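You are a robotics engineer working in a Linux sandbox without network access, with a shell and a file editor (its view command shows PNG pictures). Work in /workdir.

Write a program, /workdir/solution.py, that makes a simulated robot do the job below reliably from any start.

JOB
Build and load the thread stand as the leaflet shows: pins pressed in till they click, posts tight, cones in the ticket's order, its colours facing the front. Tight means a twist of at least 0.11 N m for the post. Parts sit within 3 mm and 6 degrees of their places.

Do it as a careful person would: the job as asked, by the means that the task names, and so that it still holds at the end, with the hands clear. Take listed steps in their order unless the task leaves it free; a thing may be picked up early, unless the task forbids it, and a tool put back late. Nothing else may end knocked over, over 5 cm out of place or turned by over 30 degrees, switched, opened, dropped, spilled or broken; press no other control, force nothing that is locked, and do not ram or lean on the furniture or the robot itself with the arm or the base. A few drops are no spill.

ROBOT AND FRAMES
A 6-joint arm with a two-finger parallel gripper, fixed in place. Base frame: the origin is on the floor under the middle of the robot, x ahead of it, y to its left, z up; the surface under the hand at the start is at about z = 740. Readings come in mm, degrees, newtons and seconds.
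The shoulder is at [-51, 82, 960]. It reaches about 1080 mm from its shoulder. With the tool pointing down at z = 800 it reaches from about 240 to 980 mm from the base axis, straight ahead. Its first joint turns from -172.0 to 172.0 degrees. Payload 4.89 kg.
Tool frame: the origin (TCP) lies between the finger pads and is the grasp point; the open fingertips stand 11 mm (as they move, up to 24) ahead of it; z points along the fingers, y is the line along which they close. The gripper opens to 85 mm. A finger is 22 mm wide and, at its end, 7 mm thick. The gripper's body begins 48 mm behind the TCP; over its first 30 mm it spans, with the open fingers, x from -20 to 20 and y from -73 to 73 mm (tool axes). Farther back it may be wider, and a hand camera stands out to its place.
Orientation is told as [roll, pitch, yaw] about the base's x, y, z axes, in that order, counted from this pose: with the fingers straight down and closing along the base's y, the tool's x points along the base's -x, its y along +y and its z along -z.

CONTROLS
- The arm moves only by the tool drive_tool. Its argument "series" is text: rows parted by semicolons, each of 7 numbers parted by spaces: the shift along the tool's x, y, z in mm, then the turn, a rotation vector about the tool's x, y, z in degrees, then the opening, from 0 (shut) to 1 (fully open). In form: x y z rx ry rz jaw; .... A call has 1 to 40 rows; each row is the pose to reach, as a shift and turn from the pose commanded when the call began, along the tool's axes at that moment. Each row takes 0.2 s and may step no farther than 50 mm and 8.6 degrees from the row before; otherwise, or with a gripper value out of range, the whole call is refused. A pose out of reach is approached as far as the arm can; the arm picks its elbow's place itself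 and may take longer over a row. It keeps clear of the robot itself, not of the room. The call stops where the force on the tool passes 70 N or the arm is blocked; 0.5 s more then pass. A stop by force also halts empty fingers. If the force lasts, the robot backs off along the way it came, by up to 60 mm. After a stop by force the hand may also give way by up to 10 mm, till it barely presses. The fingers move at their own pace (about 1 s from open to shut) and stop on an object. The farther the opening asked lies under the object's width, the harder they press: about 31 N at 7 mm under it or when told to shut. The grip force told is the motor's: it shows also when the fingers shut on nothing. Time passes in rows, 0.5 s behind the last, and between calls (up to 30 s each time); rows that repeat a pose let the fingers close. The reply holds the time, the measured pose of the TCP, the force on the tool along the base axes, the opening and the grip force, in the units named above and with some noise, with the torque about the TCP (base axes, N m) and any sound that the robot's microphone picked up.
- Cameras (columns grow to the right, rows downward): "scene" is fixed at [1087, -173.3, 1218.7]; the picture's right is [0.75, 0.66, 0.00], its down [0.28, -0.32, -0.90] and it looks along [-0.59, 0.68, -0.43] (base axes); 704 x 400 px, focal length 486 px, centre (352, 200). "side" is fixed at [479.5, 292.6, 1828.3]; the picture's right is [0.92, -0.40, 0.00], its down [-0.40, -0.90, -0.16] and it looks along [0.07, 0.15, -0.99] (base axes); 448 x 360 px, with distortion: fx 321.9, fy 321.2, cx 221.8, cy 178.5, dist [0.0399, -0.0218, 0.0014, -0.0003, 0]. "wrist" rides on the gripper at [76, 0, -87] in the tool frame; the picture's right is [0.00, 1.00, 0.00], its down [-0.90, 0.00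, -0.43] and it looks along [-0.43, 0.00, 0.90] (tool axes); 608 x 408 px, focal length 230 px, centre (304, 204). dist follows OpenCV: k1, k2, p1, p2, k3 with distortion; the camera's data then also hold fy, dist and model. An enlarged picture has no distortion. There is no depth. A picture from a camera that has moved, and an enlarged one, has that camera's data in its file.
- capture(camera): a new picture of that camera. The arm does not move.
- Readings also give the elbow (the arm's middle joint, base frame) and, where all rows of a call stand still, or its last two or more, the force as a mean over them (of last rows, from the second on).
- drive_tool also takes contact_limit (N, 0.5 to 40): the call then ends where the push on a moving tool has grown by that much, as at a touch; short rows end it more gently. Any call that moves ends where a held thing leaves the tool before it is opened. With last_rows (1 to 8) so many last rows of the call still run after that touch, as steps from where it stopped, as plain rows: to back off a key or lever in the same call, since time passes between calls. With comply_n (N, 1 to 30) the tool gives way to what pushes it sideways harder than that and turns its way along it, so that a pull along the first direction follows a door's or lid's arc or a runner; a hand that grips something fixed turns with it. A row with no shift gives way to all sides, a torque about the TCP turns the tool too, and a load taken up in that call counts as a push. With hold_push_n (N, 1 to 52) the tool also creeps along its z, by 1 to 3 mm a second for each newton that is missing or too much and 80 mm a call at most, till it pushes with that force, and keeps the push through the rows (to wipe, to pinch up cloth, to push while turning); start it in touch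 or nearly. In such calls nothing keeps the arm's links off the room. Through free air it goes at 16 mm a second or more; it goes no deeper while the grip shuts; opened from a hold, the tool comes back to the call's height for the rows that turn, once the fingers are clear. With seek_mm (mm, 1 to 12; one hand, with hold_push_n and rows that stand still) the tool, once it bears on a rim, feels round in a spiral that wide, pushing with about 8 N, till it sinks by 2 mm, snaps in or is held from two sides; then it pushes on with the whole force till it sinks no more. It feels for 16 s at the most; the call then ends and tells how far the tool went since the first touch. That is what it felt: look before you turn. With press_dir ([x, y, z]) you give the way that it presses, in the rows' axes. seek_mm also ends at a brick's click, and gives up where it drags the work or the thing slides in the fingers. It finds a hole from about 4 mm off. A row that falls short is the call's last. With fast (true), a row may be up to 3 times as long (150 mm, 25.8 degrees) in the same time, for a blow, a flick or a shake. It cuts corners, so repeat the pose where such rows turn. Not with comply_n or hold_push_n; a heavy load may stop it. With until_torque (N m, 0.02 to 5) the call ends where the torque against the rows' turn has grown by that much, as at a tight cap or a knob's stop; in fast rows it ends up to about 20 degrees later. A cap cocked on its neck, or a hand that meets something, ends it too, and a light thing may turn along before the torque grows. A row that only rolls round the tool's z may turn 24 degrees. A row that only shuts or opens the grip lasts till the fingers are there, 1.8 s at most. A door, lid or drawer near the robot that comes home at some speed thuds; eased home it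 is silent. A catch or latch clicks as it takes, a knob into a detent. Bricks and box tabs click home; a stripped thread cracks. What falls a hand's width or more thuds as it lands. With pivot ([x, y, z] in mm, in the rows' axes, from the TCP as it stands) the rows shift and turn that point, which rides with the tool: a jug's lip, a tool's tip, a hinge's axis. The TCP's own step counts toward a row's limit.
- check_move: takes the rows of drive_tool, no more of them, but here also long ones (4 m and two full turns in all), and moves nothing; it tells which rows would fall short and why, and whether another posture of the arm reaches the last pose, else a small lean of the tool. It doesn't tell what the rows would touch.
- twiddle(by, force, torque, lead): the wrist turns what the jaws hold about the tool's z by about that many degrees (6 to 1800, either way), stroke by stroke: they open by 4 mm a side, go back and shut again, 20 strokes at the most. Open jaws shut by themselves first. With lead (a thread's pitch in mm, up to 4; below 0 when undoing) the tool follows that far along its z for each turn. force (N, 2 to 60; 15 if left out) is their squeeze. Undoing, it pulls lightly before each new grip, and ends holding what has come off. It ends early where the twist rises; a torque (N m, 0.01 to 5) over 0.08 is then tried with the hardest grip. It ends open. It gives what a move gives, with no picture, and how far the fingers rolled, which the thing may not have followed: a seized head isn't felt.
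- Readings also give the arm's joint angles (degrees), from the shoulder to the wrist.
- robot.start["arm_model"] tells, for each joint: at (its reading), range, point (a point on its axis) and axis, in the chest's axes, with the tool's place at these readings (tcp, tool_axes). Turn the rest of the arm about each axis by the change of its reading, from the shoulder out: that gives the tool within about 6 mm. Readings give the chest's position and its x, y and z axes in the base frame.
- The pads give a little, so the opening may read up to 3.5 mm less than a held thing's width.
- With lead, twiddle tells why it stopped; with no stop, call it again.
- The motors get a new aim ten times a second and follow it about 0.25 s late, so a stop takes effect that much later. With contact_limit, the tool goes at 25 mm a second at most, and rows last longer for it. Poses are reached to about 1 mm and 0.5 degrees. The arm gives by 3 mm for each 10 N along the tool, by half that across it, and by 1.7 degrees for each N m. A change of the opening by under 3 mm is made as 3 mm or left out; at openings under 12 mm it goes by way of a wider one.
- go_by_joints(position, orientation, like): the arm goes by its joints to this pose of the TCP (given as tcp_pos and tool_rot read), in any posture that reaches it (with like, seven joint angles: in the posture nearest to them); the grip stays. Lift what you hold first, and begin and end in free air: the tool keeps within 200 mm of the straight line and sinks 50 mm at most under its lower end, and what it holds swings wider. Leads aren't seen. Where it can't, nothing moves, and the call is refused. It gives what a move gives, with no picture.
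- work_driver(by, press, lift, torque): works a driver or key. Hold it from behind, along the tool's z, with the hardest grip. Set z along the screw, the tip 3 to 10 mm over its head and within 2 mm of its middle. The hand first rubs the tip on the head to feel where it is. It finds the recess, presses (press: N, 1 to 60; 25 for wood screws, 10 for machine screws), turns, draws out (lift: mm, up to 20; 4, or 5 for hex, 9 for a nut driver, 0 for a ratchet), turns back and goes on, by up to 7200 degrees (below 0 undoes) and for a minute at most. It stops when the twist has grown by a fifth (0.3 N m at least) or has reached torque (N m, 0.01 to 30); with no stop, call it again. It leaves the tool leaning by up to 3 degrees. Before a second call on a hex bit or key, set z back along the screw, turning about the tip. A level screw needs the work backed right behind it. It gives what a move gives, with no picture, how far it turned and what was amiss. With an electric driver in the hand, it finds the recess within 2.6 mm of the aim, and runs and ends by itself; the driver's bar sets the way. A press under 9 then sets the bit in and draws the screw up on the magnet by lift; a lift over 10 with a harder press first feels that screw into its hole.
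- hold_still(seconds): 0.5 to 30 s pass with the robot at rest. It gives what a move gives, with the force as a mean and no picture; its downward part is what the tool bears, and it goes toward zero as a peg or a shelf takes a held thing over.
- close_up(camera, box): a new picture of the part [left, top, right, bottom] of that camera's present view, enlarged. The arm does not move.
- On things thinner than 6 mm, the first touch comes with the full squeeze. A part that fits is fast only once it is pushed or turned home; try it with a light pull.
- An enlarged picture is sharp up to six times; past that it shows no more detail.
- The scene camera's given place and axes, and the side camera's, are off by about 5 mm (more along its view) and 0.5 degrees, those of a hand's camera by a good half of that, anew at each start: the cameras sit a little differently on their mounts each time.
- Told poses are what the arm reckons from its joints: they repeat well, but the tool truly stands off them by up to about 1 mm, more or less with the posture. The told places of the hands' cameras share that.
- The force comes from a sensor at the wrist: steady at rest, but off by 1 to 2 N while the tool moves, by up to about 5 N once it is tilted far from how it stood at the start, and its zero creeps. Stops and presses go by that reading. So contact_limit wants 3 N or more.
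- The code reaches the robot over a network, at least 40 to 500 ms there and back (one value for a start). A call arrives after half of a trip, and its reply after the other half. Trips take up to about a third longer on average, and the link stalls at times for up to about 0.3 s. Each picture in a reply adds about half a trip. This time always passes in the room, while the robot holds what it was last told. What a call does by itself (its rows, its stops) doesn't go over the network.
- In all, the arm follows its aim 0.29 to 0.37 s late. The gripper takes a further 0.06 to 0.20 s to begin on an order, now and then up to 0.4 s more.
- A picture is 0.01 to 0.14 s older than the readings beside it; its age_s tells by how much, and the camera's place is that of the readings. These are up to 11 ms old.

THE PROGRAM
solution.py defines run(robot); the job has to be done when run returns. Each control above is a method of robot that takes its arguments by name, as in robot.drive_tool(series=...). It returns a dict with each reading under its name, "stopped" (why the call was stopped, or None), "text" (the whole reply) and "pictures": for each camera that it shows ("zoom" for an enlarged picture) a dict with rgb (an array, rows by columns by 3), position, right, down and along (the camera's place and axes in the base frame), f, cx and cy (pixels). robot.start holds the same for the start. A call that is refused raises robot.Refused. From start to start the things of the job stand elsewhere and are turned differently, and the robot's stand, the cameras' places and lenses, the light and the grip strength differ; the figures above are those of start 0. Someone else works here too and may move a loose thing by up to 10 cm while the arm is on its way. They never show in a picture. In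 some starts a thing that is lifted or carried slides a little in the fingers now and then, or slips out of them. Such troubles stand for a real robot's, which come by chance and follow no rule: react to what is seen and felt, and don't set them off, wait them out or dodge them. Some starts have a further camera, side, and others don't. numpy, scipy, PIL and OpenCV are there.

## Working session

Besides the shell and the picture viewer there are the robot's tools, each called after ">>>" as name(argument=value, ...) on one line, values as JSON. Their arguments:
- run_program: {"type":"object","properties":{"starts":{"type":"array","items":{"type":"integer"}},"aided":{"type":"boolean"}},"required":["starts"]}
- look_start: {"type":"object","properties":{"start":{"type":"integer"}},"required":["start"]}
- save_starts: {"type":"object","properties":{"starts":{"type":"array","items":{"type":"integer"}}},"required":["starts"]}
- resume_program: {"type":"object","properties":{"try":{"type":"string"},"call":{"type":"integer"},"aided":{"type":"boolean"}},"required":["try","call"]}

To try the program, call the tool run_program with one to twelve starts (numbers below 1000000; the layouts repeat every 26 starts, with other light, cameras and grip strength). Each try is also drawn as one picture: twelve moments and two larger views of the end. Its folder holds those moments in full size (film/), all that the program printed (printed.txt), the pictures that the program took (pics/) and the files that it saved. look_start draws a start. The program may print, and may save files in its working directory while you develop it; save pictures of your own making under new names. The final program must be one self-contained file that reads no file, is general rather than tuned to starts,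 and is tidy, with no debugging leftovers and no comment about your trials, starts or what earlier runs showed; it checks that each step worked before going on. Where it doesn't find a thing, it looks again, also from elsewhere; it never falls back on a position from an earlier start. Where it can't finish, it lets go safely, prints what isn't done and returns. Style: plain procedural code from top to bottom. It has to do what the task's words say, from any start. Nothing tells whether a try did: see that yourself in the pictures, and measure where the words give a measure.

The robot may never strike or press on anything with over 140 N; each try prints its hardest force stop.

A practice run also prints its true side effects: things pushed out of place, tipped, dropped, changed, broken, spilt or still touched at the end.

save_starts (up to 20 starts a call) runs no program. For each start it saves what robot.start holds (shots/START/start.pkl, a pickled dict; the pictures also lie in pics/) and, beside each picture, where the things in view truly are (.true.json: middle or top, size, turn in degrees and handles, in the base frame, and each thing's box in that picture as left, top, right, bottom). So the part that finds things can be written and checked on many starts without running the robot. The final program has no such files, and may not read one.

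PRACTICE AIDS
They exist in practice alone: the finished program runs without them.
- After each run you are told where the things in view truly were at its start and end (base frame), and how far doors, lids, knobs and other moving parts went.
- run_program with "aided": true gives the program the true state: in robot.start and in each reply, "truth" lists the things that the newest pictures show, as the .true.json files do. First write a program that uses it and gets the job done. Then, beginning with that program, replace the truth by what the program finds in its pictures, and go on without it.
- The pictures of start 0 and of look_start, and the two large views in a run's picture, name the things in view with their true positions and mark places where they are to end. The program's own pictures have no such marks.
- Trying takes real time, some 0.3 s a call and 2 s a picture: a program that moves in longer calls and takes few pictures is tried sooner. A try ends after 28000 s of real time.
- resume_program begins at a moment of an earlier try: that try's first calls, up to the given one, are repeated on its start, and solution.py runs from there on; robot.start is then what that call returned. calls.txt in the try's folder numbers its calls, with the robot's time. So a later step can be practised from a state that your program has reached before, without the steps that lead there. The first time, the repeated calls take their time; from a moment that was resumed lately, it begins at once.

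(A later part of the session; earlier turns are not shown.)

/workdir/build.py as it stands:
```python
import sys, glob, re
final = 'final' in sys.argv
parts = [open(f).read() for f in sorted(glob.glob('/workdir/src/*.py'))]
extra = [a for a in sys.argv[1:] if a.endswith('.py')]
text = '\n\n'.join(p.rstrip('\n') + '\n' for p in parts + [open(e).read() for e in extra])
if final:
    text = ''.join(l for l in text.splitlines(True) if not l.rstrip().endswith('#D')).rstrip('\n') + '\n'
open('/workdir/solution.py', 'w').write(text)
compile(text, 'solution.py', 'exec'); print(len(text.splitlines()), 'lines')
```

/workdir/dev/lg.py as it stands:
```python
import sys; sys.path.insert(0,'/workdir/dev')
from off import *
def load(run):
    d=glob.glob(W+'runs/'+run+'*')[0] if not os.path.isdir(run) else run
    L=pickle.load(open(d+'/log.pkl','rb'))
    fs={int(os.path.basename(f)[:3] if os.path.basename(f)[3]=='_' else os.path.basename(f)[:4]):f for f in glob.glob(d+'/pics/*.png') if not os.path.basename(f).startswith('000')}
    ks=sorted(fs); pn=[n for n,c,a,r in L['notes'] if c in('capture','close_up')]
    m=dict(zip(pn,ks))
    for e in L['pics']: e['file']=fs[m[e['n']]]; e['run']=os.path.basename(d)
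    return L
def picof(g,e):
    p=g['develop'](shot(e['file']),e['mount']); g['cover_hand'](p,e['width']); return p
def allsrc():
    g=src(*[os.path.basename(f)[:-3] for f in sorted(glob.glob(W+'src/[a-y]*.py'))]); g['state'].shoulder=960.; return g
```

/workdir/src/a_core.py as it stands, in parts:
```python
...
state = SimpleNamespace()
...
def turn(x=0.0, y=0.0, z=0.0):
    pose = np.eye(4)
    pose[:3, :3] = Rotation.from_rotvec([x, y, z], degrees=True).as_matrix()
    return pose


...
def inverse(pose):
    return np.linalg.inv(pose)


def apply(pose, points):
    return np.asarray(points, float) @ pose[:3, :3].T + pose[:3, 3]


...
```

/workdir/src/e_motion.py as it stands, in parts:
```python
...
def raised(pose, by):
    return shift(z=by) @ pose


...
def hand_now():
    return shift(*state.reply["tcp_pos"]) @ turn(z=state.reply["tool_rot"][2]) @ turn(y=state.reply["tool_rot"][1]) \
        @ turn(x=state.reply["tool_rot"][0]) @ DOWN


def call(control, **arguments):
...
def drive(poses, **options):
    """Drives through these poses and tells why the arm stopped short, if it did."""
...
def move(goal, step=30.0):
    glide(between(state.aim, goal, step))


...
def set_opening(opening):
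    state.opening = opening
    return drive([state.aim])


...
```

```bash
cd /workdir && cut -c1-230 runs/017_start34/dbg.txt | head -150
```

```text
[38] calib 30 [0.55, 0.81, -3.55, 0.4, -0.22, -0.05, -0.42, -2.64, -0.13] 0.15
[38] base [629.14, 488.0] -45.03 base[0, 0]0.93 leaflet[-37, 231]0.93 holder[-325, 72]0.87 stand[118, -157]0.79 rail[75, 130]0.97 seat[-233, -74]1.00 seat[-297, -175]1.00 seat[-419, -72]1.00 seat[-114, -168]1.00 cone[240, -46]1.00
[38] ===== pin 93.0
[41] grasp pin 18.22 (np.float64(74.97319382145827), 0)
[44] locate pin 0.98 [0.15, 0.16] e[0.1, 0.4, 0.5]t0/0
[47] width 11.9 34.4 [0.3, 0.2, 0.3]
[48] place pin 10.49 -2.79
[50] FORCED DROP pin [637.0, 483.4, 881.7]
[50] TROUBLE the pin slipped out of the fingers
[55] base 0.88 0.88 [-0.05, -0.16, 0.06]
[64] found pin 1.06e[-0.6, -0.7, 0.2]t90/90 0.95e[-0.3, -1.1, 0.1]t90/90 -0.02e[-106.9, -142.9, -20.0]t90/90
[72] found pin 1.12e[-0.5, -0.7, 0.3]t90/90 1.02e[-0.4, -0.8, 0.3]t90/90 -0.20e[-40.6, 39.1, 63.2]t40/90
[72] rescue pin True 90.0 swing 35.0 55.0 12 [-21.37, 0.0, 41.56]
[76] width 11.6 34.6 [1.8, -0.3, 1.8]
[77] place pin 6.38 60.05
[80] base 0.52 0.52 [0.28, 0.2, 0.08]
[81] hole 1.0 [-0.13, 0.48]
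[83]     drive_tool stopped in row 16..as far along as the tool got [] [689.5, 443.6, 800.1] [0.9, 0.6, -1.7] 11.6
[83] touch 10.98 [8.82, 0.03]
[88]     drive_tool stopped in row 11..as far along as the tool got [] [695.4, 422.6, 850.5] [0.3, 0.0, 1.1] 0.0
[88] pat pin 9.59
[89]     drive_tool stopped in row 26..as far along as the tool got ['heard: snap'] [696.1, 422.0, 840.9] [-0.3, 1.3, 2.9] 0.0
[89] pressed -0.01 [-0.3, 1.3, 2.9] ['heard: snap']
[90] ===== pin 31.0
[93] grasp pin 18.33 (np.float64(104.97319382145827), 0)
[96] locate pin 0.98 [-0.08, 0.5] e[-0.2, 0.1, 0.5]t0/0
[99] width 11.9 35.1 [0.6, 0.1, 0.0]
[100] place pin 10.57 -2.65
[102]     drive_tool None..None ['heard: thud'] [652.0, 466.3, 942.8] [-0.1, 0.1, -0.2] 37.6
[102] FORCED DROP pin [652.0, 466.3, 942.8]
[102] TROUBLE the pin slipped out of the fingers
[107] base 0.89 0.89 [0.08, 0.44, -0.03]
[116] found pin 0.82e[0.1, 0.4, -0.4]t111/110 0.82e[0.1, 0.4, -0.3]t111/110 0.76e[1.0, 1.1, -0.6]t68/110
[124] found pin 1.06e[0.2, 0.7, -0.0]t110/110 1.06e[0.3, 0.8, -0.2]t110/110 0.99e[1.3, 1.6, -0.5]t69/110
[124] rescue pin False 110.04 swing 0.0 110.04 12 [32.88, -0.0, 0.2]
[128] width 11.6 35.1 [0.4, -0.2, 0.3]
[129] set down pin True 19.74 67.0 90.0 [-11.75, -127.49, 5.39]
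[133]     drive_tool stopped in row 17..as far along as the tool got [] [530.6, 406.0, 766.5] [0.0, -0.4, -0.3] 11.6
[133] touch 1.11
[140] base 0.89 0.89 [0.01, 0.15, -0.03]
[149] found pin 0.99e[0.0, -0.7, 0.6]t90/90 0.91e[-0.1, -0.9, 0.3]t91/90 0.15e[-7.4, 150.4, -11.4]t152/3
[157] found pin 1.24e[0.1, -0.5, 0.3]t90/90 1.10e[-0.1, -1.2, -0.0]t90/90 -0.07e[25.2, -49.0, 79.2]t157/90
[157] rescue pin True 90.0 swing 35.0 55.0 12 [-21.37, 0.0, 41.56]
[161] width 11.6 35.1 [1.9, 1.1, 1.1]
[162] place pin 5.72 89.98
[166] base 0.59 0.56 [-0.05, 1.18, -0.38]
[167] hole 1.0 [-0.42, 0.45]
[169]     drive_tool stopped in row 16..as far along as the tool got [] [635.9, 481.5, 799.8] [0.4, 2.7, -1.8] 11.6
[169] touch 10.82 [9.03, 0.31]
[175] TROUBLE the pin is not in its place
[180] base 0.9 0.9 [-0.31, 0.07, 0.08]
[189] found pin 0.97e[-0.4, -0.2, 0.0]t90/90 0.90e[-0.0, -0.3, 0.1]t90/90 0.00e[-184.9, -88.5, -21.2]t8/2
[197] found pin 1.08e[-0.6, 0.1, -0.1]t90/90 0.97e[0.0, -0.3, 0.0]t90/90 -0.15e[35.9, -5.1, 64.0]t127/2
[197] rescue pin True 90.0 swing 0.0 90.0 69 [0.0, -34.5, 13.75]
[202] width 68.6 34.7 [0.2, -0.4, -0.3]
[203] set down pin True -0.2 67.0 90.0 [-330.13, -89.96, -0.74]
[208]     drive_tool stopped in row 17..as far along as the tool got [] [332.8, 658.1, 761.6] [-0.1, -0.3, 0.7] 68.6
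[208] touch 2.34
[215] base 0.88 0.88 [-0.3, 0.33, 0.13]
[224] found pin 0.93e[0.2, -0.9, 0.2]t90/90 0.85e[-0.3, -1.2, 0.0]t90/90 -0.02e[-109.8, -161.7, 0.0]t90/90
[232] found pin 1.12e[0.1, -0.5, 0.1]t90/90 1.11e[0.4, -0.4, 0.2]t89/90 1.01e[0.2, -0.8, -0.3]t90/90
[232] rescue pin True 90.0 swing 45.0 45.0 12 [17.45, 0.0, 46.24]
[237] width 11.9 34.9 [1.5, 2.5, 1.2]
[238] place pin 9.29 -15.09
[243] base 0.69 0.71 [0.2, 0.21, -0.05]
[244] hole 1.0 [-0.49, -0.26]
[246]     drive_tool stopped in row 16..as far along as the tool got [] [632.8, 456.3, 804.4] [0.9, 2.0, 1.4] 11.9
[246] touch 11.18 [-7.82, 0.29]
[251]     drive_tool stopped in row 11..as far along as the tool got [] [651.5, 465.8, 850.7] [0.2, -0.2, 0.6] 0.0
[251] pat pin 9.79
[252]     drive_tool stopped in row 21..pose is now the measured one ['heard: snap'] [652.7, 467.7, 840.9] [0.5, -0.6, 0.9] 0.0
[252] pressed -0.01 [0.5, -0.6, 0.9] ['heard: snap']
[253] ===== pin -31.0
[256] grasp pin 18.5 (np.float64(89.97319382145827), 0)
[259] locate pin 0.98 [0.12, 0.1] e[-0.3, 0.8, 0.5]t0/0
[262] width 11.6 35.4 [0.2, 0.3, 0.6]
[263] place pin 10.24 -2.62
[265]     drive_tool None..None ['heard: thud'] [542.6, 601.2, 957.7] [-0.1, 0.2, -0.2] 36.3
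[265] FORCED DROP pin [542.6, 601.2, 957.7]
[265] TROUBLE the pin slipped out of the fingers
[270] base 0.88 0.88 [-0.16, -0.03, -0.0]
[279] found pin 0.94e[-0.3, -0.2, 0.0]t90/90 0.83e[0.1, -0.7, 0.1]t91/90 0.05e[-136.0, -101.8, 5.5]t7/90
[287] found pin 1.07e[-0.6, 0.6, 0.2]t89/90 1.07e[-0.5, 0.6, 0.3]t88/90 0.95e[-0.2, 0.3, 0.1]t91/90
[287] rescue pin True 90.0 swing 35.0 55.0 12 [-21.37, 0.0, 41.56]
[291] width 11.6 35.3 [1.8, -0.8, 1.5]
[292] place pin 6.57 89.83
[295] base 0.62 0.59 [-0.48, 0.58, -0.06]
[296] hole 1.0 [-0.32, 0.22]
[298]     drive_tool stopped in row 19..as far along as the tool got [] [591.8, 526.2, 795.7] [0.7, 2.3, -3.8] 11.6
[298] touch 5.92 [4.66, -0.37]
[303]     drive_tool stopped in row 11..as far along as the tool got [] [607.5, 509.5, 847.2] [0.2, -0.1, 0.6] 0.0
[303] pat pin 6.29
[304]     drive_tool stopped in row 23..as far along as the tool got ['heard: snap'] [608.1, 510.6, 840.9] [-0.4, 0.5, 3.3] 0.0
[304] pressed -0.01 [-0.4, 0.5, 3.3] ['heard: snap']
[305] ===== pin -93.0
[308] grasp pin 17.6 (np.float64(44.97319382145826), 7)
[311] locate pin 0.94 [0.59, 0.3] e[-0.1, 0.4, 0.5]t0/0
[314] width 11.9 34.9 [0.2, 0.3, 0.5]
[315] place pin 8.85 12.38
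[317]     drive_tool None..None ['heard: thud'] [561.8, 553.2, 973.4] [-0.2, 0.7, 0.3] 37.6
[317] FORCED DROP pin [561.8, 553.2, 973.4]
[317] TROUBLE the pin slipped out of the fingers
[322] base 0.89 0.89 [0.18, 0.18, 0.01]
[331] found pin 0.97e[-0.4, -0.4, 0.2]t90/90 0.89e[-0.0, -1.7, 0.0]t90/90 0.00e[-121.5, -97.7, -16.6]t99/90
[339] found pin 1.08e[-0.5, 0.1, 0.8]t89/90 1.01e[-0.0, -1.1, 1.0]t93/90 0.97e[-0.3, -0.1, 0.5]t91/90
[339] rescue pin False 88.79 swing 0.0 88.79 12 [27.69, -0.0, 22.23]
[343] width 11.6 34.8 [-0.3, 0.3, -0.5]
[344] set down pin True -1.21 67.0 90.0 [-325.2, -85.17, 7.84]
[349]     drive_tool stopped in row 17..as far along as the tool got [] [338.9, 658.0, 768.9] [-0.2, 0.1, -0.3] 11.6
[349] touch 1.06
[356] base 0.9 0.89 [0.21, 0.08, 0.16]
[365] found pin 0.89e[-0.3, -0.0, -0.0]t90/90 0.89e[-0.2, -0.0, 0.1]t90/90 0.82e[-0.7, -0.0, -0.1]t90/90
[373] found pin 1.07e[-0.2, 0.1, -0.4]t90/90 1.06e[-0.1, 0.1, -0.5]t90/90 0.98e[-0.7, 0.0, -0.7]t90/90
[373] rescue pin True 90.0 swing 35.0 55.0 12 [21.37, 0.0, 41.56]
[377] width 11.6 34.9 [-0.1, 1.8, -0.3]
[378] place pin 6.81 14.67
[382] base 0.64 0.62 [-0.88, 0.33, 0.25]
[383] hole 1.0 [-0.43, -0.04]
[385]     drive_tool stopped in row 17..as far along as the tool got [] [552.6, 534.7, 800.0] [2.7, 2.5, 1.0] 11.6
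[385] touch 11.26 [-9.08, -0.59]
[391] TROUBLE the pin is not in its place
[396] base 0.88 0.88 [-0.15, 0.11, 0.02]
[405] found pin 1.05e[-0.7, 0.3, 0.0]t90/90 0.99e[-1.1, 1.4, 0.1]t90/90 -0.01e[-166.4, -88.8, -31.4]t104/1
[413] found pin 1.24e[-0.7, 0.4, 0.3]t90/90 1.12e[-0.8, 0.9, 0.4]t90/90 0.02e[86.2, 40.9, 0.0]t90/90
[413] rescue pin True 90.0 swing 37.7 55.0 12 [-21.37, 0.0, 41.56]
[417] width 11.6 34.5 [-0.1, 1.0, -0.4]
[418] place pin 5.89 104.78
[423] base 0.73 0.66 [-0.03, 0.87, -0.03]
[424] hole 1.0 [-0.4, 0.5]
[426]     drive_tool stopped in row 16..as far along as the tool got [] [544.6, 565.4, 801.5] [0.3, 2.3, -0.5] 11.6
[426] touch 12.18 [10.2, -0.09]
[432] TROUBLE the pin is not in its place
[437] base 0.9 0.9 [-0.19, 0.39, -0.02]
[446] found pin 0.96e[-0.6, 0.0, 0.2]t90/90 0.87e[-1.1, 0.3, 0.2]t90/90 -0.00e[-124.3, -106.5, -7.1]t120/90
[454] found pin 1.05e[-0.7, 0.2, 0.1]t90/90 0.97e[-1.1, 0.4, -0.1]t90/90 0.06e[57.1, 47.0, 7.4]t17/90
[454] rescue pin True 90.0 swing 35.0 55.0 12 [-21.37, -0.0, 41.56]
[458] width 11.6 35.0 [-0.2, 1.3, -0.3]
[459] place pin 5.63 119.91
[463] base 0.71 0.69 [0.12, 0.58, -0.07]
[464] hole 1.0 [-0.34, 0.27]
[466]     drive_tool stopped in row 17..as far along as the tool got [] [542.3, 559.8, 799.2] [0.8, 2.4, 1.7] 11.6
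[466] touch 9.81 [7.92, 0.04]
[472] TROUBLE the pin is not in its place
[477] base 0.88 0.88 [0.17, 0.39, 0.03]
[486] found pin -0.02e[-148.1, -90.2, -37.0]t90/1 -0.02e[-171.1, -95.6, -36.9]t90/1 -0.03e[-160.6, -110.6, -36.1]t92/1
[494] found pin 0.04e[-51.2, -56.0, -16.4]t10/0 0.03e[-38.6, -70.4, -16.6]t4/1 -0.00e[-48.2, -67.9, -29.4]t109/0
[502] found pin 1.04e[0.7, 0.3, 0.5]t91/90 1.04e[0.6, 0.8, 0.1]t90/90 1.03e[0.3, -0.1, 1.4]t93/90
[510] found pin 1.20e[-0.4, -0.5, 0.2]t90/90 1.13e[0.0, -0.8, 0.3]t89/90 1.12e[-1.7, -2.6, 4.8]t102/90
[510] rescue pin True 90.0 swing 35.0 90.0 69 [7.3, 34.5, 13.75]
[514]     drive_tool stopped in row 1:..pose is now the measured one [] [637.1, 749.4, 771.3] [1.4, 0.5, 0.2] 0.0
```

```bash
cd /workdir && sed -n 70,84p runs/017_start34/calls.txt | cut -c1-260; cut -c1-200 runs/017_start34/dbg.txt | sed -n '150,200p'
```

```text
70 160.8 s close_up
71 164.1 s drive_tool
72 164.6 s close_up
73 176.4 s drive_tool
74 179.6 s drive_tool
75 183.5 s drive_tool
76 185.4 s drive_tool
77 187.8 s drive_tool
78 191.7 s drive_tool
79 193.3 s drive_tool
80 193.8 s capture
81 194.9 s close_up
82 196.9 s drive_tool
83 201.2 s drive_tool
84 202.9 s drive_tool
[514]     drive_tool stopped in row 1:..pose is now the measured one [] [637.1, 749.4, 771.3] [1.4, 0.5, 0.2] 0.0
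[514] width 0.0 18.5 [1.4, 0.5, 0.2]
[516] TROUBLE the fingers did not close on the pin
[521] base 0.89 0.89 [-0.1, -0.11, 0.14]
[530] found pin 0.22e[-69.8, 116.4, -15.7]t10/1 0.14e[169.8, 165.5, 16.4]t127/90 0.08e[-83.5, 128.5, -9.2]t168/1
[538] found pin 0.06e[-39.6, 108.3, 19.2]t49/90 0.05e[-19.8, 128.5, 42.6]t141/90 -0.14e[69.5, 28.6, 51.6]t133/90
[546] found pin 0.26e[80.1, -51.3, 67.3]t31/90 0.17e[191.0, -101.6, 42.1]t11/90 0.05e[-64.0, -41.1, -29.5]t6/0
[554] found pin 0.28e[-371.2, -10.4, 23.9]t11/90 0.04e[-383.8, 0.9, 6.1]t106/90 -0.21e[-117.6, 149.8, 44.5]t140/90
[562] found pin -0.02e[-346.0, -109.2, -37.0]t90/1 -0.02e[-377.7, -79.0, -37.0]t90/1 -0.02e[-356.6, -112.9, -37.0]t90/1
[570] found pin 0.15e[88.7, 53.0, -13.6]t147/1 0.15e[62.2, 77.6, -12.4]t151/0 0.14e[61.0, 79.8, -12.4]t29/0
[578] found pin 0.03e[292.5, 173.3, -20.4]t52/0 -0.01e[295.1, 170.4, -34.7]t96/0 -0.02e[288.8, 160.0, -15.9]t57/0
[586] found pin -0.02e[-504.0, 67.5, -37.0]t90/1 -0.02e[-535.2, 97.7, -37.0]t90/1 -0.02e[-514.7, 59.1, -37.0]t90/1
[594] found pin -0.02e[-130.4, -323.6, -37.0]t90/0 -0.03e[-129.5, -324.0, -37.0]t90/0 -0.12e[136.7, -37.4, 25.0]t152/0
[602] found pin -0.03e[451.5, -84.0, 19.5]t51/0 -0.04e[455.1, -93.8, 26.9]t136/0 -0.05e[442.4, -108.5, 30.0]t121/0
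[610] found pin 0.01e[-4.1, -437.2, -16.3]t8/0 0.00e[-15.7, -445.9, -29.8]t7/0 -0.02e[-28.4, -444.0, -37.0]t90/0
[610] FAILED the pin that fell was not found
```

```bash
cd /workdir && cat > dev/x/exp1.py <<'EOF'
def run(robot):
    state.robot, state.reply, state.sounds = robot, robot.start, []
    state.aim, state.opening, state.mount = hand_now(), 28.0, np.eye(4)
    state.things, state.held, state.lost = [], None, None
    def rep(tag):
        r = call("capture", camera="wrist")
        c = [t for t in r['truth'] if t['name'] == 'spool pin']
        t = min(c, key=lambda t: np.linalg.norm(np.array(t['centre']) - r['tcp_pos']))
        print(tag, 'hand', r['tcp_pos'], r['tool_rot'], 'w', r['grip_width'], 'F', r['force'], 'pin', t['centre'], t['tilt'], t.get('turn'), 'in hand', np.round(apply(inverse(hand_now()), t['centre']), 2))
    rep('down')
    for w in (20, 15, 12, 9, 0):
        set_opening(w); drive([state.aim] * 4); rep(f'w{w}')
    call("close_up", camera="wrist", box=[204, 130, 404, 264])
    move(raised(state.aim, 10), 10); rep('up10')
    move(raised(state.aim, 60), 10); rep('up70')
    call("close_up", camera="wrist", box=[204, 130, 404, 264])
    call("hold_still", seconds=10); rep('10 s')
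    move(state.aim @ turn(y=20)); rep('turn')
    move(state.aim @ turn(y=-40)); rep('turn')
EOF
python3 build.py dev/x/exp1.py
```

```text
1821 lines
```

>>> resume_program(try="017_start34", call=75, aided=true)

```text
start 34: the program ran to its end; ended at 230 s after 28 calls; force stops 0; side effects: wk stand pin4 is still touched; picture: runs/018_start34/film.png
truly, at the start (base frame, mm): cone seat middle [413.0, 601.0, 751.0], turned -37.0 degrees; embroidery cone middle [683.0, 197.0, 783.0], turned -31.0 degrees; cone seat middle [429.0, 449.0, 751.0], turned -17.0 degrees; embroidery cone middle [835.0, 345.0, 783.0], turned -47.0 degrees; cone seat middle [283.0, 732.0, 751.0], turned -80.0 degrees; embroidery cone middle [766.0, 286.0, 783.0], turned -34.0 degrees; cone seat middle [296.0, 574.0, 751.0], turned -48.0 degrees; embroidery cone middle [903.0, 234.0, 783.0], turned -158.0 degrees; guide rail middle [774.0, 527.0, 746.0], turned 132.0 degrees; colour ticket middle [601.0, 294.0, 772.0], turned -46.0 degrees; spool pin middle [399.0, 831.0, 788.0], turned -73.0 degrees; spool pin middle [414.0, 783.0, 788.0], turned -73.0 degrees; spool pin middle [429.0, 736.0, 788.0], turned -73.0 degrees; spool pin middle [444.0, 688.0, 788.0], turned -73.0 degrees; post middle [461.0, 835.0, 826.0], turned -73.0 degrees; post middle [497.0, 720.0, 826.0], turned -73.0 degrees
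truly, at the end (base frame, mm): cone seat middle [413.0, 601.0, 751.0], turned -37.0 degrees; embroidery cone middle [683.0, 197.0, 783.0], turned -31.0 degrees; cone seat middle [429.0, 449.0, 751.0], turned -17.0 degrees; embroidery cone middle [835.0, 345.0, 783.0], turned -47.0 degrees; cone seat middle [283.0, 732.0, 751.0], turned -80.0 degrees; embroidery cone middle [766.0, 286.0, 783.0], turned -34.0 degrees; cone seat middle [296.0, 574.0, 751.0], turned -48.0 degrees; embroidery cone middle [903.0, 234.0, 783.0], turned -158.0 degrees; guide rail middle [774.0, 527.0, 746.0], turned 132.0 degrees; colour ticket middle [601.0, 294.0, 772.0], turned -46.0 degrees; spool pin middle [399.0, 831.0, 788.0], turned -73.0 degrees; spool pin middle [414.0, 783.0, 788.0], turned -73.0 degrees; spool pin middle [429.0, 736.0, 788.0], turned -73.0 degrees; spool pin middle [635.0, 478.0, 839.0], turned -164.0 degrees; post middle [461.0, 835.0, 826.0], turned -73.0 degrees; post middle [497.0, 720.0, 826.0], turned -73.0 degrees
down hand [643.3, 467.0, 789.8] [0.0, -35.2, 125.5] w 27.7 F [2.0, -0.6, 0.8] pin [640.0, 473.0, 766.0] 90 None in hand [ 8.16 -0.8  23.37]
w20 hand [643.3, 467.1, 789.9] [0.3, -34.8, 125.3] w 19.5 F [1.9, -0.7, 0.9] pin [640.0, 473.0, 766.0] 90 None in hand [ 8.12 -0.84 23.46]
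w15 hand [643.3, 467.1, 789.9] [0.3, -34.8, 125.3] w 14.9 F [1.9, -0.7, 0.7] pin [640.0, 473.0, 766.0] 90 None in hand [ 8.12 -0.84 23.46]
w12 hand [643.3, 467.1, 789.9] [0.3, -34.8, 125.3] w 11.6 F [1.8, -0.7, 0.6] pin [639.0, 472.0, 766.0] 90 None in hand [ 8.32  0.56 23.33]
w9 hand [643.3, 467.1, 789.9] [0.3, -34.8, 125.3] w 11.6 F [1.9, -0.9, 0.5] pin [639.0, 472.0, 766.0] 90 None in hand [ 8.32  0.56 23.33]
w0 hand [643.3, 467.1, 789.9] [0.3, -34.8, 125.3] w 11.6 F [2.2, -0.8, 0.6] pin [639.0, 472.0, 766.0] 90 None in hand [ 8.32  0.56 23.33]
up10 hand [643.1, 467.4, 799.7] [0.3, -34.8, 125.3] w 11.6 F [1.8, -0.7, 0.0] pin [639.0, 473.0, 776.0] 90 None in hand [ 7.830e+00 -1.000e-02  2.342e+01]
up70 hand [643.2, 465.9, 860.1] [0.3, -34.8, 125.3] w 11.6 F [2.3, -0.7, 0.2] pin [639.0, 471.0, 836.0] 90 None in hand [ 8.34  0.36 23.55]
10 s hand [643.2, 466.0, 860.0] [0.3, -34.8, 125.3] w 11.6 F [2.1, -0.8, 0.2] pin [639.0, 471.0, 836.0] 90 None in hand [ 8.35  0.42 23.42]
turn hand [643.0, 466.4, 860.5] [0.0, -14.9, 125.1] w 11.6 F [1.0, -0.9, 0.2] pin [644.0, 465.0, 836.0] 70 None in hand [ 7.960e+00 -1.000e-02  2.323e+01]
turn hand [643.2, 466.0, 859.6] [0.2, -54.8, 125.1] w 11.6 F [3.5, -0.4, 1.0] pin [635.0, 478.0, 839.0] 110 None in hand [ 8.46 -0.27 23.75]
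```

```bash
cd /workdir && cat > /tmp/t3.py <<'EOF'
import sys; sys.path.insert(0,'/workdir/dev')
from lg import *
g=allsrc()
L=load('017_start34')
for e in L['pics']:
    if e['n'] in (80,81):
        print(e['n'], np.round(e['held']['pose'],2), np.round(g['apply'](e['held']['pose'],(0,0,34.5)),2))
        print([ (k,np.round(p[:3,3],1)) for k,p,o in e['things'] if k=='base'])
for n,c,a,r in L['notes']:
    if 72<=n<=78: print(n,c,a,r['tcp_pos'],r['tool_rot'],r['force'],r['stopped'])
EOF
python3 /tmp/t3.py
```

```text
80 [[  0.58   0.     0.82 -21.24]
 [  0.    -1.     0.    -0.06]
 [  0.82  -0.    -0.58  41.22]
 [  0.     0.     0.     1.  ]] [ 6.950e+00 -1.000e-02  2.133e+01]
[('base', array([629.1, 488. , 760. ]))]
81 [[  0.58   0.     0.82 -21.24]
 [  0.    -1.     0.    -0.06]
 [  0.82  -0.    -0.58  41.22]
 [  0.     0.     0.     1.  ]] [ 6.950e+00 -1.000e-02  2.133e+01]
[('base', array([629.1, 488. , 760. ]))]
72 close_up {'camera': 'wrist', 'box': [85, 69, 240, 173]} [537.7, 639.9, 1000.9] [0.0, -0.1, 45.0] [0.6, -0.4, 0.0] None
73 drive_tool {} [643.5, 466.4, 1000.8] [0.0, -35.3, 125.5] [1.5, -0.2, 1.0] None
74 drive_tool {} [642.8, 466.7, 840.0] [0.0, -35.2, 125.5] [2.4, -0.4, 0.6] None
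75 drive_tool {'contact_limit': 5.0} [643.4, 467.0, 789.7] [0.0, -35.2, 125.5] [2.0, -0.6, 0.8] None
76 drive_tool {} [643.3, 467.1, 789.9] [0.3, -34.9, 125.3] [1.8, -0.3, 1.8] None
77 drive_tool {} [643.1, 467.2, 839.9] [0.3, -34.8, 125.3] [2.1, -0.5, 0.3] None
78 drive_tool {} [689.3, 442.9, 840.3] [0.2, 54.6, 105.1] [1.3, 0.7, -2.1] None
```

```bash
cd /workdir && cat dev/off.py; cat > /tmp/v1.py <<'EOF'
import sys; sys.path.insert(0,'/workdir/dev')
from lg import *
L=load(sys.argv[1]); ns=[int(a) for a in sys.argv[2:]]
ims=[]
for e in L['pics']:
    if ns[0]<=e['n']<=ns[1]:
        im=cv2.imread(e['file']); cv2.putText(im,str(e['n']),(5,20),0,0.7,(0,0,255),2); ims.append(im)
cols=2 if len(ims)<=4 else 3
while len(ims)%cols: ims.append(ims[0]*0)
h,w=ims[0].shape[:2]
ims=[cv2.resize(i,(w,h)) for i in ims]
cv2.imwrite('/tmp/m.png',np.vstack([np.hstack(ims[i:i+cols]) for i in range(0,len(ims),cols)]))
EOF
python3 /tmp/v1.py 017_start34 522 530
```

```text
import json, glob, pickle, sys, os
import numpy as np, cv2
W='/workdir/'
def src(*names):
    g={}
    for n in names: exec(compile(open(W+'src/'+n+'.py').read(),n,'exec'),g)
    return g
def shot(f):
    f=f[:-4] if f.endswith('.png') else f
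    d=json.load(open(f+'.json')); d={k:(np.array(v) if isinstance(v,list) else v) for k,v in d.items()}
    d['rgb']=cv2.imread(f+'.png')[:,:,::-1].copy(); return d
def bgr(pic,k=1):
    im=np.clip(np.exp(pic['log'])-20,0,255).astype(np.uint8)[:,:,::-1].copy()
    return cv2.resize(im,None,fx=k,fy=k,interpolation=cv2.INTER_CUBIC) if k!=1 else im
def draw(g,im,pic,model,pose,k=1,col=None):
    _,px,n,c=g['lay_out'](pic,model,pose)
    w=max(1.5,0.6/g['pixel_size'](pic,pose))
    a=g['agreement'](cv2.GaussianBlur(pic['log'],(0,0),.5*w),px,n,c,w)
    for p,s in zip(px,a):
        if np.abs(p).max()<5000: cv2.circle(im,tuple(int(round(v)) for v in ((p+.5)*k-.5)*16),20,col or ((0,255,0) if s>.6 else (0,255,255) if s>.2 else (0,0,255)),-1,cv2.LINE_AA,4)
    return im
def mont(ims,cols,out='/tmp/a.png',sc=1):
    H=max(i.shape[0] for i in ims); Wd=max(i.shape[1] for i in ims); o=[]
    for i in ims:
        c=np.zeros((H,Wd,3),np.uint8); c[:i.shape[0],:i.shape[1]]=i; o.append(c)
    while len(o)%cols: o.append(o[0]*0)
    m=np.vstack([np.hstack(o[i:i+cols]) for i in range(0,len(o),cols)])
    cv2.imwrite(out,cv2.resize(m,None,fx=sc,fy=sc,interpolation=cv2.INTER_AREA) if sc!=1 else m)
def top(g,pic,pose,hx,hy,res,grid=10):
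    "rectified view on the xy plane of pose, y up"
    x,y=np.meshgrid(np.arange(-hx,hx,res),-np.arange(-hy,hy,res))
    im=g['sample'](pic['log'],g['project'](pic,g['apply'](pose,np.stack([x,y,0*x],-1))))
    im=np.clip(np.nan_to_num(np.exp(im)-20),0,255).astype(np.uint8)[:,:,::-1].copy()
    if grid:
        for v in np.arange(-(hx//grid)*grid,hx,grid):
            for w in np.arange(-(hy//grid)*grid,hy,grid):
                cv2.circle(im,(int(round((v+hx)/res)),int(round((hy-w)/res))),1,(0,0,255) if v==0 or w==0 else (255,255,0),-1)
    return im
```

View /tmp/m.png

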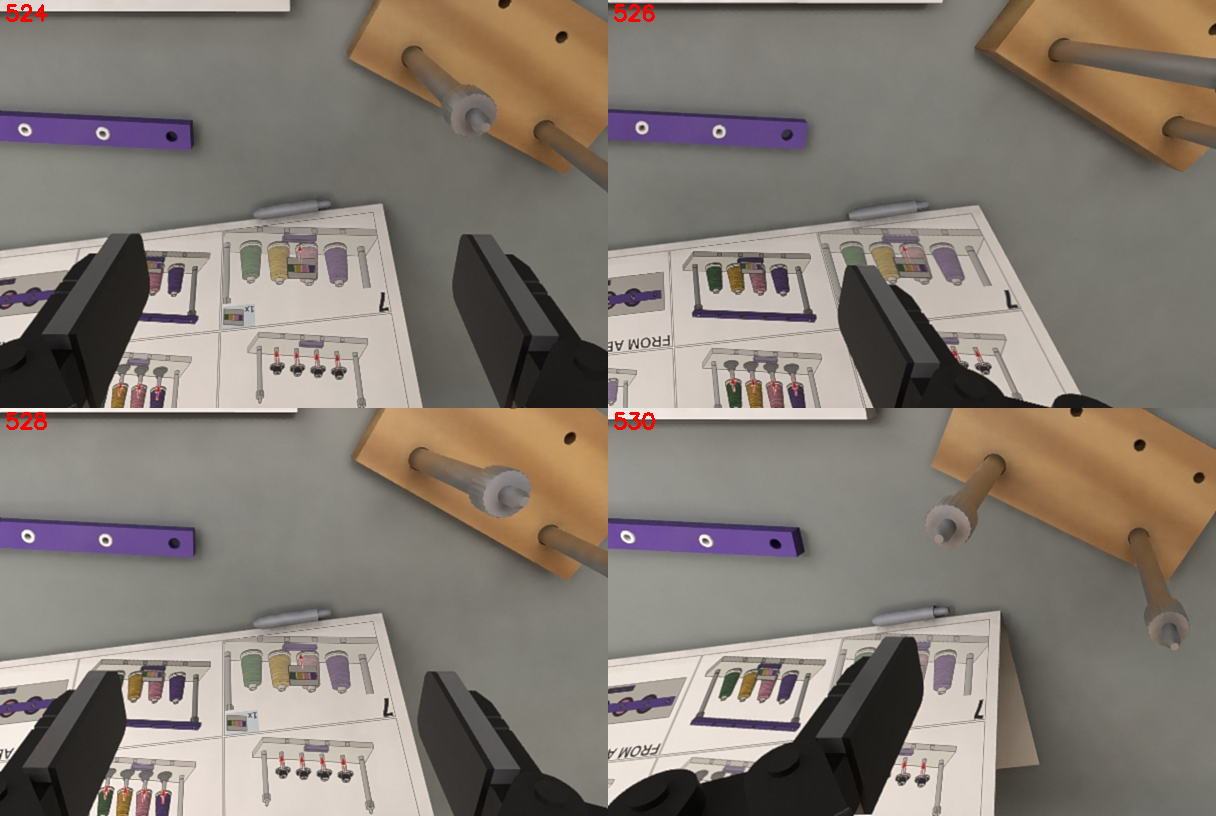

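```bash
cd /workdir && grep -n "===== rail" runs/017_start36/dbg.txt; sed -n '/===== rail/,$p' runs/017_start36/dbg.txt | cut -c1-200 | head -30; echo; sed -n '/===== post/,$p' runs/017_start37/dbg.txt | cut -c1-200 | head -70
```

```text
282:[759] ===== rail 0.0
[759] ===== rail 0.0
[762] grasp rail 17.62 (np.float64(135.18835407966728), 0)
[765] locate rail 0.62 [0.3, -0.0] e[0.6, -0.3, 0.0]t0/0
[768] width 22.0 41.1 [0.6, 1.3, 1.8]
[769] place rail 10.5 -89.72
[771]     drive_tool None..None ['heard: thud'] [636.6, 313.8, 980.9] [0.6, 0.9, 1.1] 47.2
[771] FORCED DROP rail [636.6, 313.8, 980.9]
[771] TROUBLE the rail slipped out of the fingers
[776] base 0.79 0.8 [-0.23, -0.44, 0.46]
[785] found rail 0.25e[-46.5, -53.6, 95.3]t37/93 0.08e[-70.4, -60.8, 97.7]t86/93 0.08e[-63.2, -77.7, 103.7]t74/93
[793] found rail 0.33e[48.1, -43.1, 115.4]t69/93 0.28e[53.6, -38.3, 109.5]t60/93 0.22e[63.0, -39.5, 114.8]t100/93
[801] found rail 0.40e[-8.7, -4.6, 24.4]t87/93 0.39e[-17.7, -7.0, 15.7]t88/93 0.37e[-16.4, -6.5, 15.2]t89/93
[809] found rail 0.28e[-83.1, 45.0, 104.2]t53/93 0.25e[-70.8, 37.4, 119.8]t59/93 0.24e[-118.8, -60.3, 65.4]t86/93
[818] found rail 0.27e[-13.5, -2.6, 128.1]t86/93 0.22e[5.9, -125.3, 96.0]t15/93 0.16e[-22.0, -22.9, 124.6]t97/93
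[826] found rail 0.18e[-107.1, -388.9, -26.0]t0/93 0.18e[-101.7, -393.4, -25.9]t1/93 0.15e[-164.7, -87.9, 116.2]t111/93
[834] found rail 0.24e[41.7, 36.6, 98.2]t99/93 0.23e[37.4, 31.0, 95.5]t100/93 0.18e[-255.5, 83.6, -25.9]t1/93
[842] found rail 0.31e[-160.7, 51.2, 114.6]t52/93 0.13e[-149.2, -81.8, 134.0]t78/93 0.12e[-151.5, 32.6, 95.9]t68/93
[850] found rail 0.09e[470.5, -161.0, 71.6]t89/93 0.05e[463.5, -185.0, 61.7]t82/93 0.05e[473.0, -175.4, 64.5]t111/93
[858] found rail 0.18e[30.1, -526.2, -26.0]t0/93 0.18e[-12.7, -483.2, -25.9]t0/93 0.18e[35.0, -530.1, -26.0]t0/93
[867] found rail 0.18e[-393.1, 219.5, -25.0]t10/93 0.18e[-386.6, 210.8, -25.9]t0/93 0.02e[-397.5, 224.3, -26.0]t180/93
[875] found rail 0.18e[-561.0, 62.2, -25.9]t0/93 0.18e[-561.4, 63.0, -25.9]t0/93 0.02e[-571.6, 72.6, -25.9]t179/93
[875] FAILED the rail that fell was not found

[730] ===== post 148.0
[733] grasp post 18.83 (np.float64(60.02405896958604), 0)
[736] locate post 0.75 [0.13, -0.19] e[0.1, -0.1, 0.5]t0/0
[739] width 21.6 39.3 [-0.4, -0.1, 0.9]
[740] place post 11.96 2.43
[741] FORCED DROP post [480.1, 757.1, 993.8]
[741] TROUBLE the post slipped out of the fingers
[746] base 0.9 0.9 [-0.21, 0.26, -0.02]
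[755] found post 0.89e[0.4, -0.4, 0.7]t0/0 0.89e[0.3, -0.4, 0.6]t0/0 0.89e[0.3, -0.4, 0.6]t0/0
[763] found post 0.87e[0.2, -0.6, 0.6]t0/0 0.87e[0.2, -0.6, 0.6]t0/0 0.87e[0.2, -0.6, 0.6]t0/0
[763] upright 0.82 744.17 e[0.2, -0.6, 0.7]t0/0
[763] grasp post 18.67 (np.float64(375.024058969586), 0)
[766] locate post 0.76 [-0.16, -0.08] e[0.0, -0.7, 0.7]t0/0
[769] width 21.6 38.9 [-0.4, 0.0, 1.2]
[770] place post 12.0 -0.2
[774] base 0.91 0.91 [-0.12, -0.12, 0.05]
[775]     drive_tool stopped in row 30..as far along as the tool got [] [698.5, 347.9, 909.1] [-0.4, -0.3, 0.7] 21.6
[775] touch 0.47 [-0.03, 0.14]
[779] screwed ['stops so far: 1, the hardest at 70 N', 'fingers rolled: 1080.0', 'strokes: 7']
[780]     twiddle the twist at the ..rose to the torque asked for [] [698.6, 348.1, 905.0] [-0.6, 0.2, 0.4] 32.1
[780] screwed ['fingers rolled: 303.0', 'strokes: 4', 'stopped: the twist at the wrist rose to the torque asked for']
[785]     drive_tool stopped in row 16..as far along as the tool got [] [699.1, 347.4, 948.7] [-0.7, 0.1, 1.3] 0.0
[785] pat post -0.21
[786] ===== post -148.0
[789] grasp post 17.6 (np.float64(45.02405896958604), 7)
[792] locate post 0.73 [0.23, 0.15] e[-0.1, 0.1, 0.5]t0/0
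[795] width 21.6 38.4 [0.2, 0.0, 1.4]
[796] place post 11.96 2.44
[798] FORCED DROP post [455.7, 635.8, 964.7]
[798] TROUBLE the post slipped out of the fingers
[803] base 0.86 0.86 [-0.04, 0.35, -0.03]
[812] found post 0.48e[22.8, -14.3, 73.1]t0/91 0.45e[164.2, 37.7, 72.3]t0/91 0.45e[30.5, -21.3, 52.5]t0/91
[820] found post 0.47e[31.5, -24.7, 72.9]t0/91 0.45e[144.4, 47.0, 51.9]t0/91 0.44e[38.2, -22.5, 52.7]t0/91
[828] found post 0.52e[156.4, 36.0, 52.6]t0/91 0.51e[192.6, 16.2, 52.6]t0/91 0.50e[169.5, 32.9, 73.5]t0/91
[836] found post 0.56e[189.7, 39.0, 52.4]t0/91 0.54e[263.1, -1.1, 52.6]t0/91 0.53e[246.3, -4.7, 52.3]t0/91
[836] upright 0.53 742.04 e[190.0, 39.3, 52.5]t0/91
[836] grasp post 17.43 (np.float64(390.024058969586), 7)
[839] locate post 0.43 [1.35, -3.89] e[191.0, 35.1, 52.4]t0/91
[839] TROUBLE the post is not where it was seen
[844] base 0.87 0.87 [0.2, 0.36, -0.08]
[853] found post 0.64e[273.0, 3.1, 52.9]t0/91 0.63e[269.7, 5.5, 52.3]t0/91 0.63e[269.0, 4.7, 52.9]t0/91
[861] found post 0.57e[34.4, 248.6, -19.3]t0/0 0.57e[17.8, 237.6, 3.7]t0/0 0.56e[14.7, 252.2, 3.0]t0/0
[861] upright 0.52 741.14 e[34.5, 248.7, -19.4]t0/0
[861] grasp post 17.6 (np.float64(45.02405896958604), 7)
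[864] locate post 0.6 [-4.04, -0.54] e[30.4, 248.1, -19.3]t0/0
[867] width 0.0 28.7 [-0.7, -0.2, 1.0]
[869] TROUBLE the fingers did not close on the post
[874] base 0.87 0.87 [0.07, 0.32, -0.01]
[883] found post 0.58e[11.5, 205.8, 1.4]t0/0 0.57e[36.5, 207.3, -18.5]t0/0 0.54e[245.4, -3.1, 73.5]t0/91
[891] found post 0.63e[34.2, 227.2, -18.6]t0/0 0.59e[1.8, 237.2, 1.6]t0/0 0.59e[12.2, 232.5, 2.8]t0/0
[891] upright 0.57 741.21 e[34.9, 227.3, -19.3]t0/0
[891] grasp post 17.1 (np.float64(360.024058969586), 7)
[894] locate post 0.61 [-0.23, -1.78] e[34.7, 225.6, -19.3]t0/0
[897] width 0.0 28.0 [-1.0, 0.3, 0.9]
[899] TROUBLE the fingers did not close on the post
[904] base 0.86 0.86 [0.09, -0.13, 0.04]
[913] found post 0.63e[37.4, 271.9, -19.9]t0/0 0.60e[39.1, 266.8, -18.7]t0/0 0.59e[42.7, 276.0, -19.5]t0/0
[921] found post 0.57e[26.2, 239.4, 1.3]t0/0 0.56e[42.4, 232.5, -18.5]t0/0 0.55e[20.8, 240.8, 2.3]t0/0
[921] upright 0.51 761.58 e[26.2, 239.4, 1.1]t0/0
[921] grasp post 16.03 (np.float64(390.024058969586), 14)
[924] locate post 0.55 [0.23, 4.29] e[26.4, 243.7, 1.3]t0/0
[927] width 0.0 31.5 [-0.6, -0.4, 1.1]
[929] TROUBLE the fingers did not close on the post
[934] base 0.86 0.85 [0.04, 0.44, 0.02]
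[943] found post 0.61e[52.1, 249.1, -19.5]t0/0 0.57e[36.6, 233.3, -17.4]t0/0 0.57e[202.7, -3.3, 52.6]t0/91
[951] found post 0.58e[50.9, 253.3, -18.8]t0/0 0.57e[59.5, 175.9, -18.3]t0/0 0.55e[31.3, 256.3, -18.6]t0/0
[951] upright 0.5 741.45 e[50.4, 253.1, -19.1]t0/0
[951] grasp post 14.8 (np.float64(45.02405896958604), 21)
[954] locate post 0.6 [-4.22, -1.38] e[46.7, 251.9, -18.8]t0/0
[957] width 0.0 28.8 [-0.3, -0.1, 1.2]
```

```bash
cd /workdir && python3 /tmp/v1.py 017_start37 805 812 && cp /tmp/m.png /tmp/m1.png && python3 /tmp/v1.py 017_start36 778 785
```

```text
(no output)
```

View /tmp/m1.png

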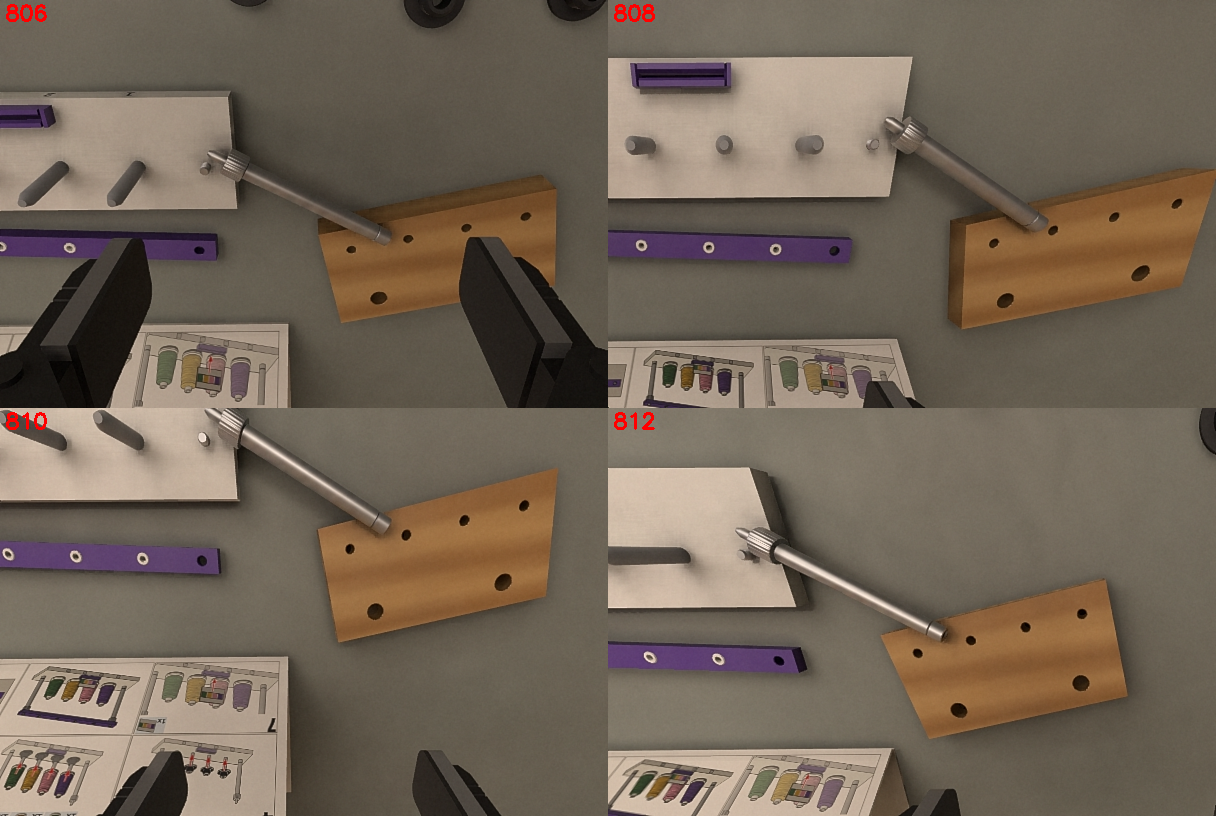

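View /tmp/m.png

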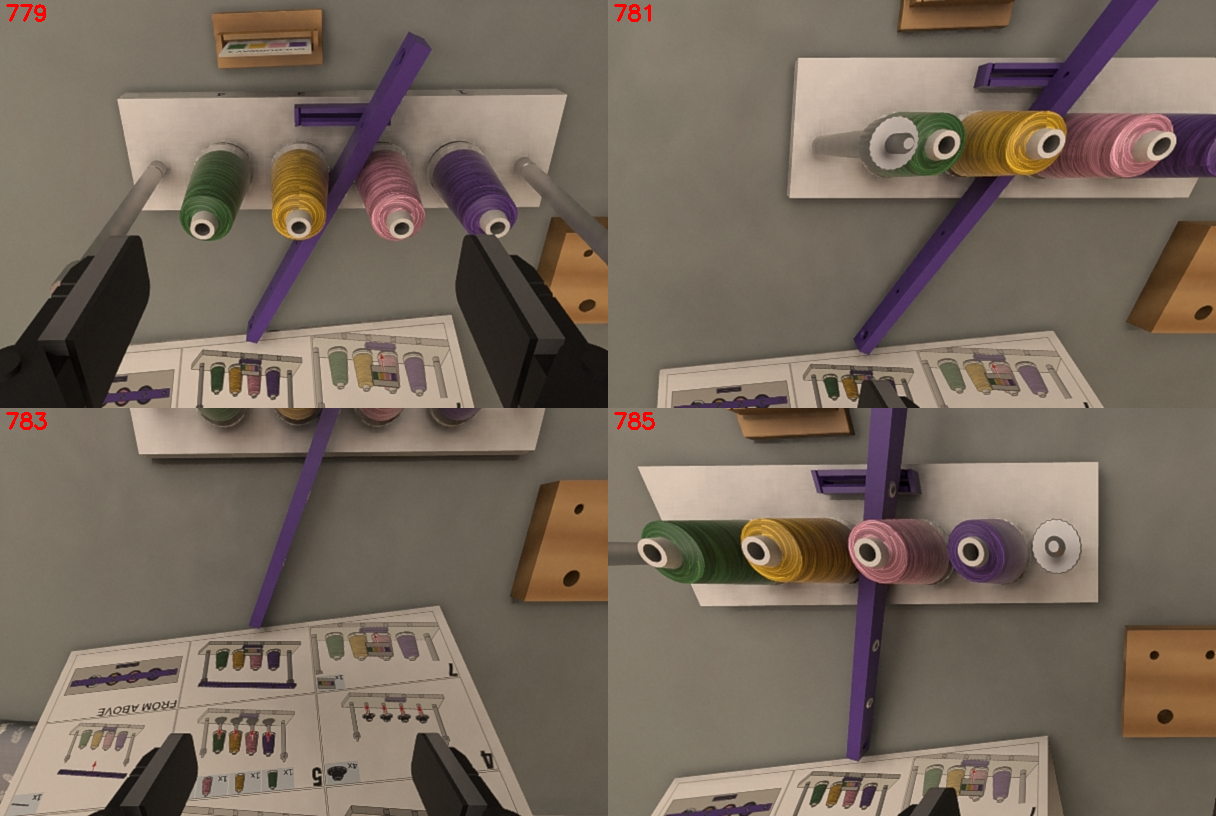

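```bash
cd /workdir && cat /tmp/f1.py; cp /tmp/f1.py dev/f1.py; cp /tmp/v1.py dev/v1.py; python3 - <<'EOF'
import sys; sys.path.insert(0,'/workdir/dev')
from lg import *
L=load('017_start37')
e=[e for e in L['pics'] if e.get('tag')=='search'][-1]
print(e.keys()); print(e['truth'][:2]); print(e['part'])
L=load('016_start26')
e=[e for e in L['pics'] if e.get('tag')][5]
print(e.keys(), e['tag'])
EOF
```

```text
import sys,time; sys.path.insert(0,'/workdir/dev')
from lg import *
g=allsrc(); st=g['state']; st.dice=np.random.default_rng(0)
g['dbg']=lambda *a:0; g['dbg_err']=lambda *a:''
N={'seat': 'cone seat', 'cone': 'embroidery cone', 'rail': 'guide rail', 'ticket': 'colour ticket', 'pin': 'spool pin', 'post': 'post'}
H=dict(seat=22, cone=85, rail=12, ticket=48, pin=69, post=165)
kind=sys.argv[1]; ims=[]
for s in eval(sys.argv[2]) if len(sys.argv)>2 else range(26,34):
    L=load(f'016_start{s}')
    p0=picof(g,L['pics'][2]); g['plan_view'](p0,740); st.table=p0['table']
    es=[e for e in L['pics'] if e.get('tag')=='zoom' and e['kind']==kind]
    for i in range(0,len(es),3):
        e=es[i]; pics=[picof(g,x) for x in es[i:i+3]]
        st.things=[dict(kind=k,on=None,pose=P) for k,P,o in e['things']]
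        part=dict(kind=kind)
        if kind=='cone':
            prev=[x for x in L['pics'] if x['n']<e['n'] and x.get('tag')=='locate'][-1]; pp=picof(g,prev); pp['table']=st.table
            part['colour']=g['thread_colour'](pp,prev['est'])
        t0=time.time(); sc,P=g['best_pose'](pics,part,e['where'],170); dt=time.time()-t0
        tr=[t for x in es[i:i+3] for t in x['truth'] if t['name']==N[kind]]
        out=f"{s}:{e['n']} {dt:.1f}s"
        res=[(sc,P)]
        if P is not None and kind!='ticket' and abs(P[2,2])>.95: res.append(g['stand_upright'](pics,kind,P))
        for sc,Q in res:
          if Q is not None and tr:
            mid=g['apply'](Q,(0,0,H[kind]/2)); t=min(tr,key=lambda t:np.linalg.norm(mid-t['centre']))
            out+=f" | {sc:.2f} z{Q[2,3]:.1f} e{np.round(mid-t['centre']).astype(int).tolist()} t{g["tilt_of"](Q):.0f}/{t['tilt']}"
        print(out,flush=True)
        im=np.clip(pics[0]['matte'][...,None]*110+bgr(pics[0])*.55,0,255).astype(np.uint8)
        if P is not None: draw(g,im,pics[0],lambda eye:g['silhouette'](kind,eye),P)
        cv2.putText(im,out[:7],(3,24),0,.8,(0,0,255),2); ims.append(im)
mont(ims,6 if len(ims)>16 else 4,out=f'/tmp/{kind}.png',sc=.45 if len(ims)>16 else .6)
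dict_keys(['n', 'mount', 'hand', 'width', 'truth', 'held', 'things', 'tag', 'kind', 'part', 'where', 'size', 'file', 'run'])
[{'name': 'cone seat', 'centre': [276.0, 591.0, 751.0], 'size': [44.0, 44.0, 22.0], 'yaw': -17.0, 'tilt': 0, 'foot_top_z': [740.0, 762.0]}, {'name': 'embroidery cone', 'centre': [707.0, 111.0, 783.0], 'size': [47.0, 47.0, 85.0], 'yaw': -151.0, 'tilt': 0, 'foot_top_z': [740.0, 825.0]}]
{'kind': 'post', 'on': None, 'pose': array([[  1.        ,   0.        ,   0.        , 738.52560718],
       [  0.        ,   1.        ,   0.        , 620.30730605],
       [  0.        ,   0.        ,   1.        , 742.75990113],
       [  0.        ,   0.        ,   0.        ,   1.        ]])}
dict_keys(['n', 'mount', 'hand', 'width', 'truth', 'held', 'things', 'tag', 'kind', 'est', 'file', 'run']) held
```

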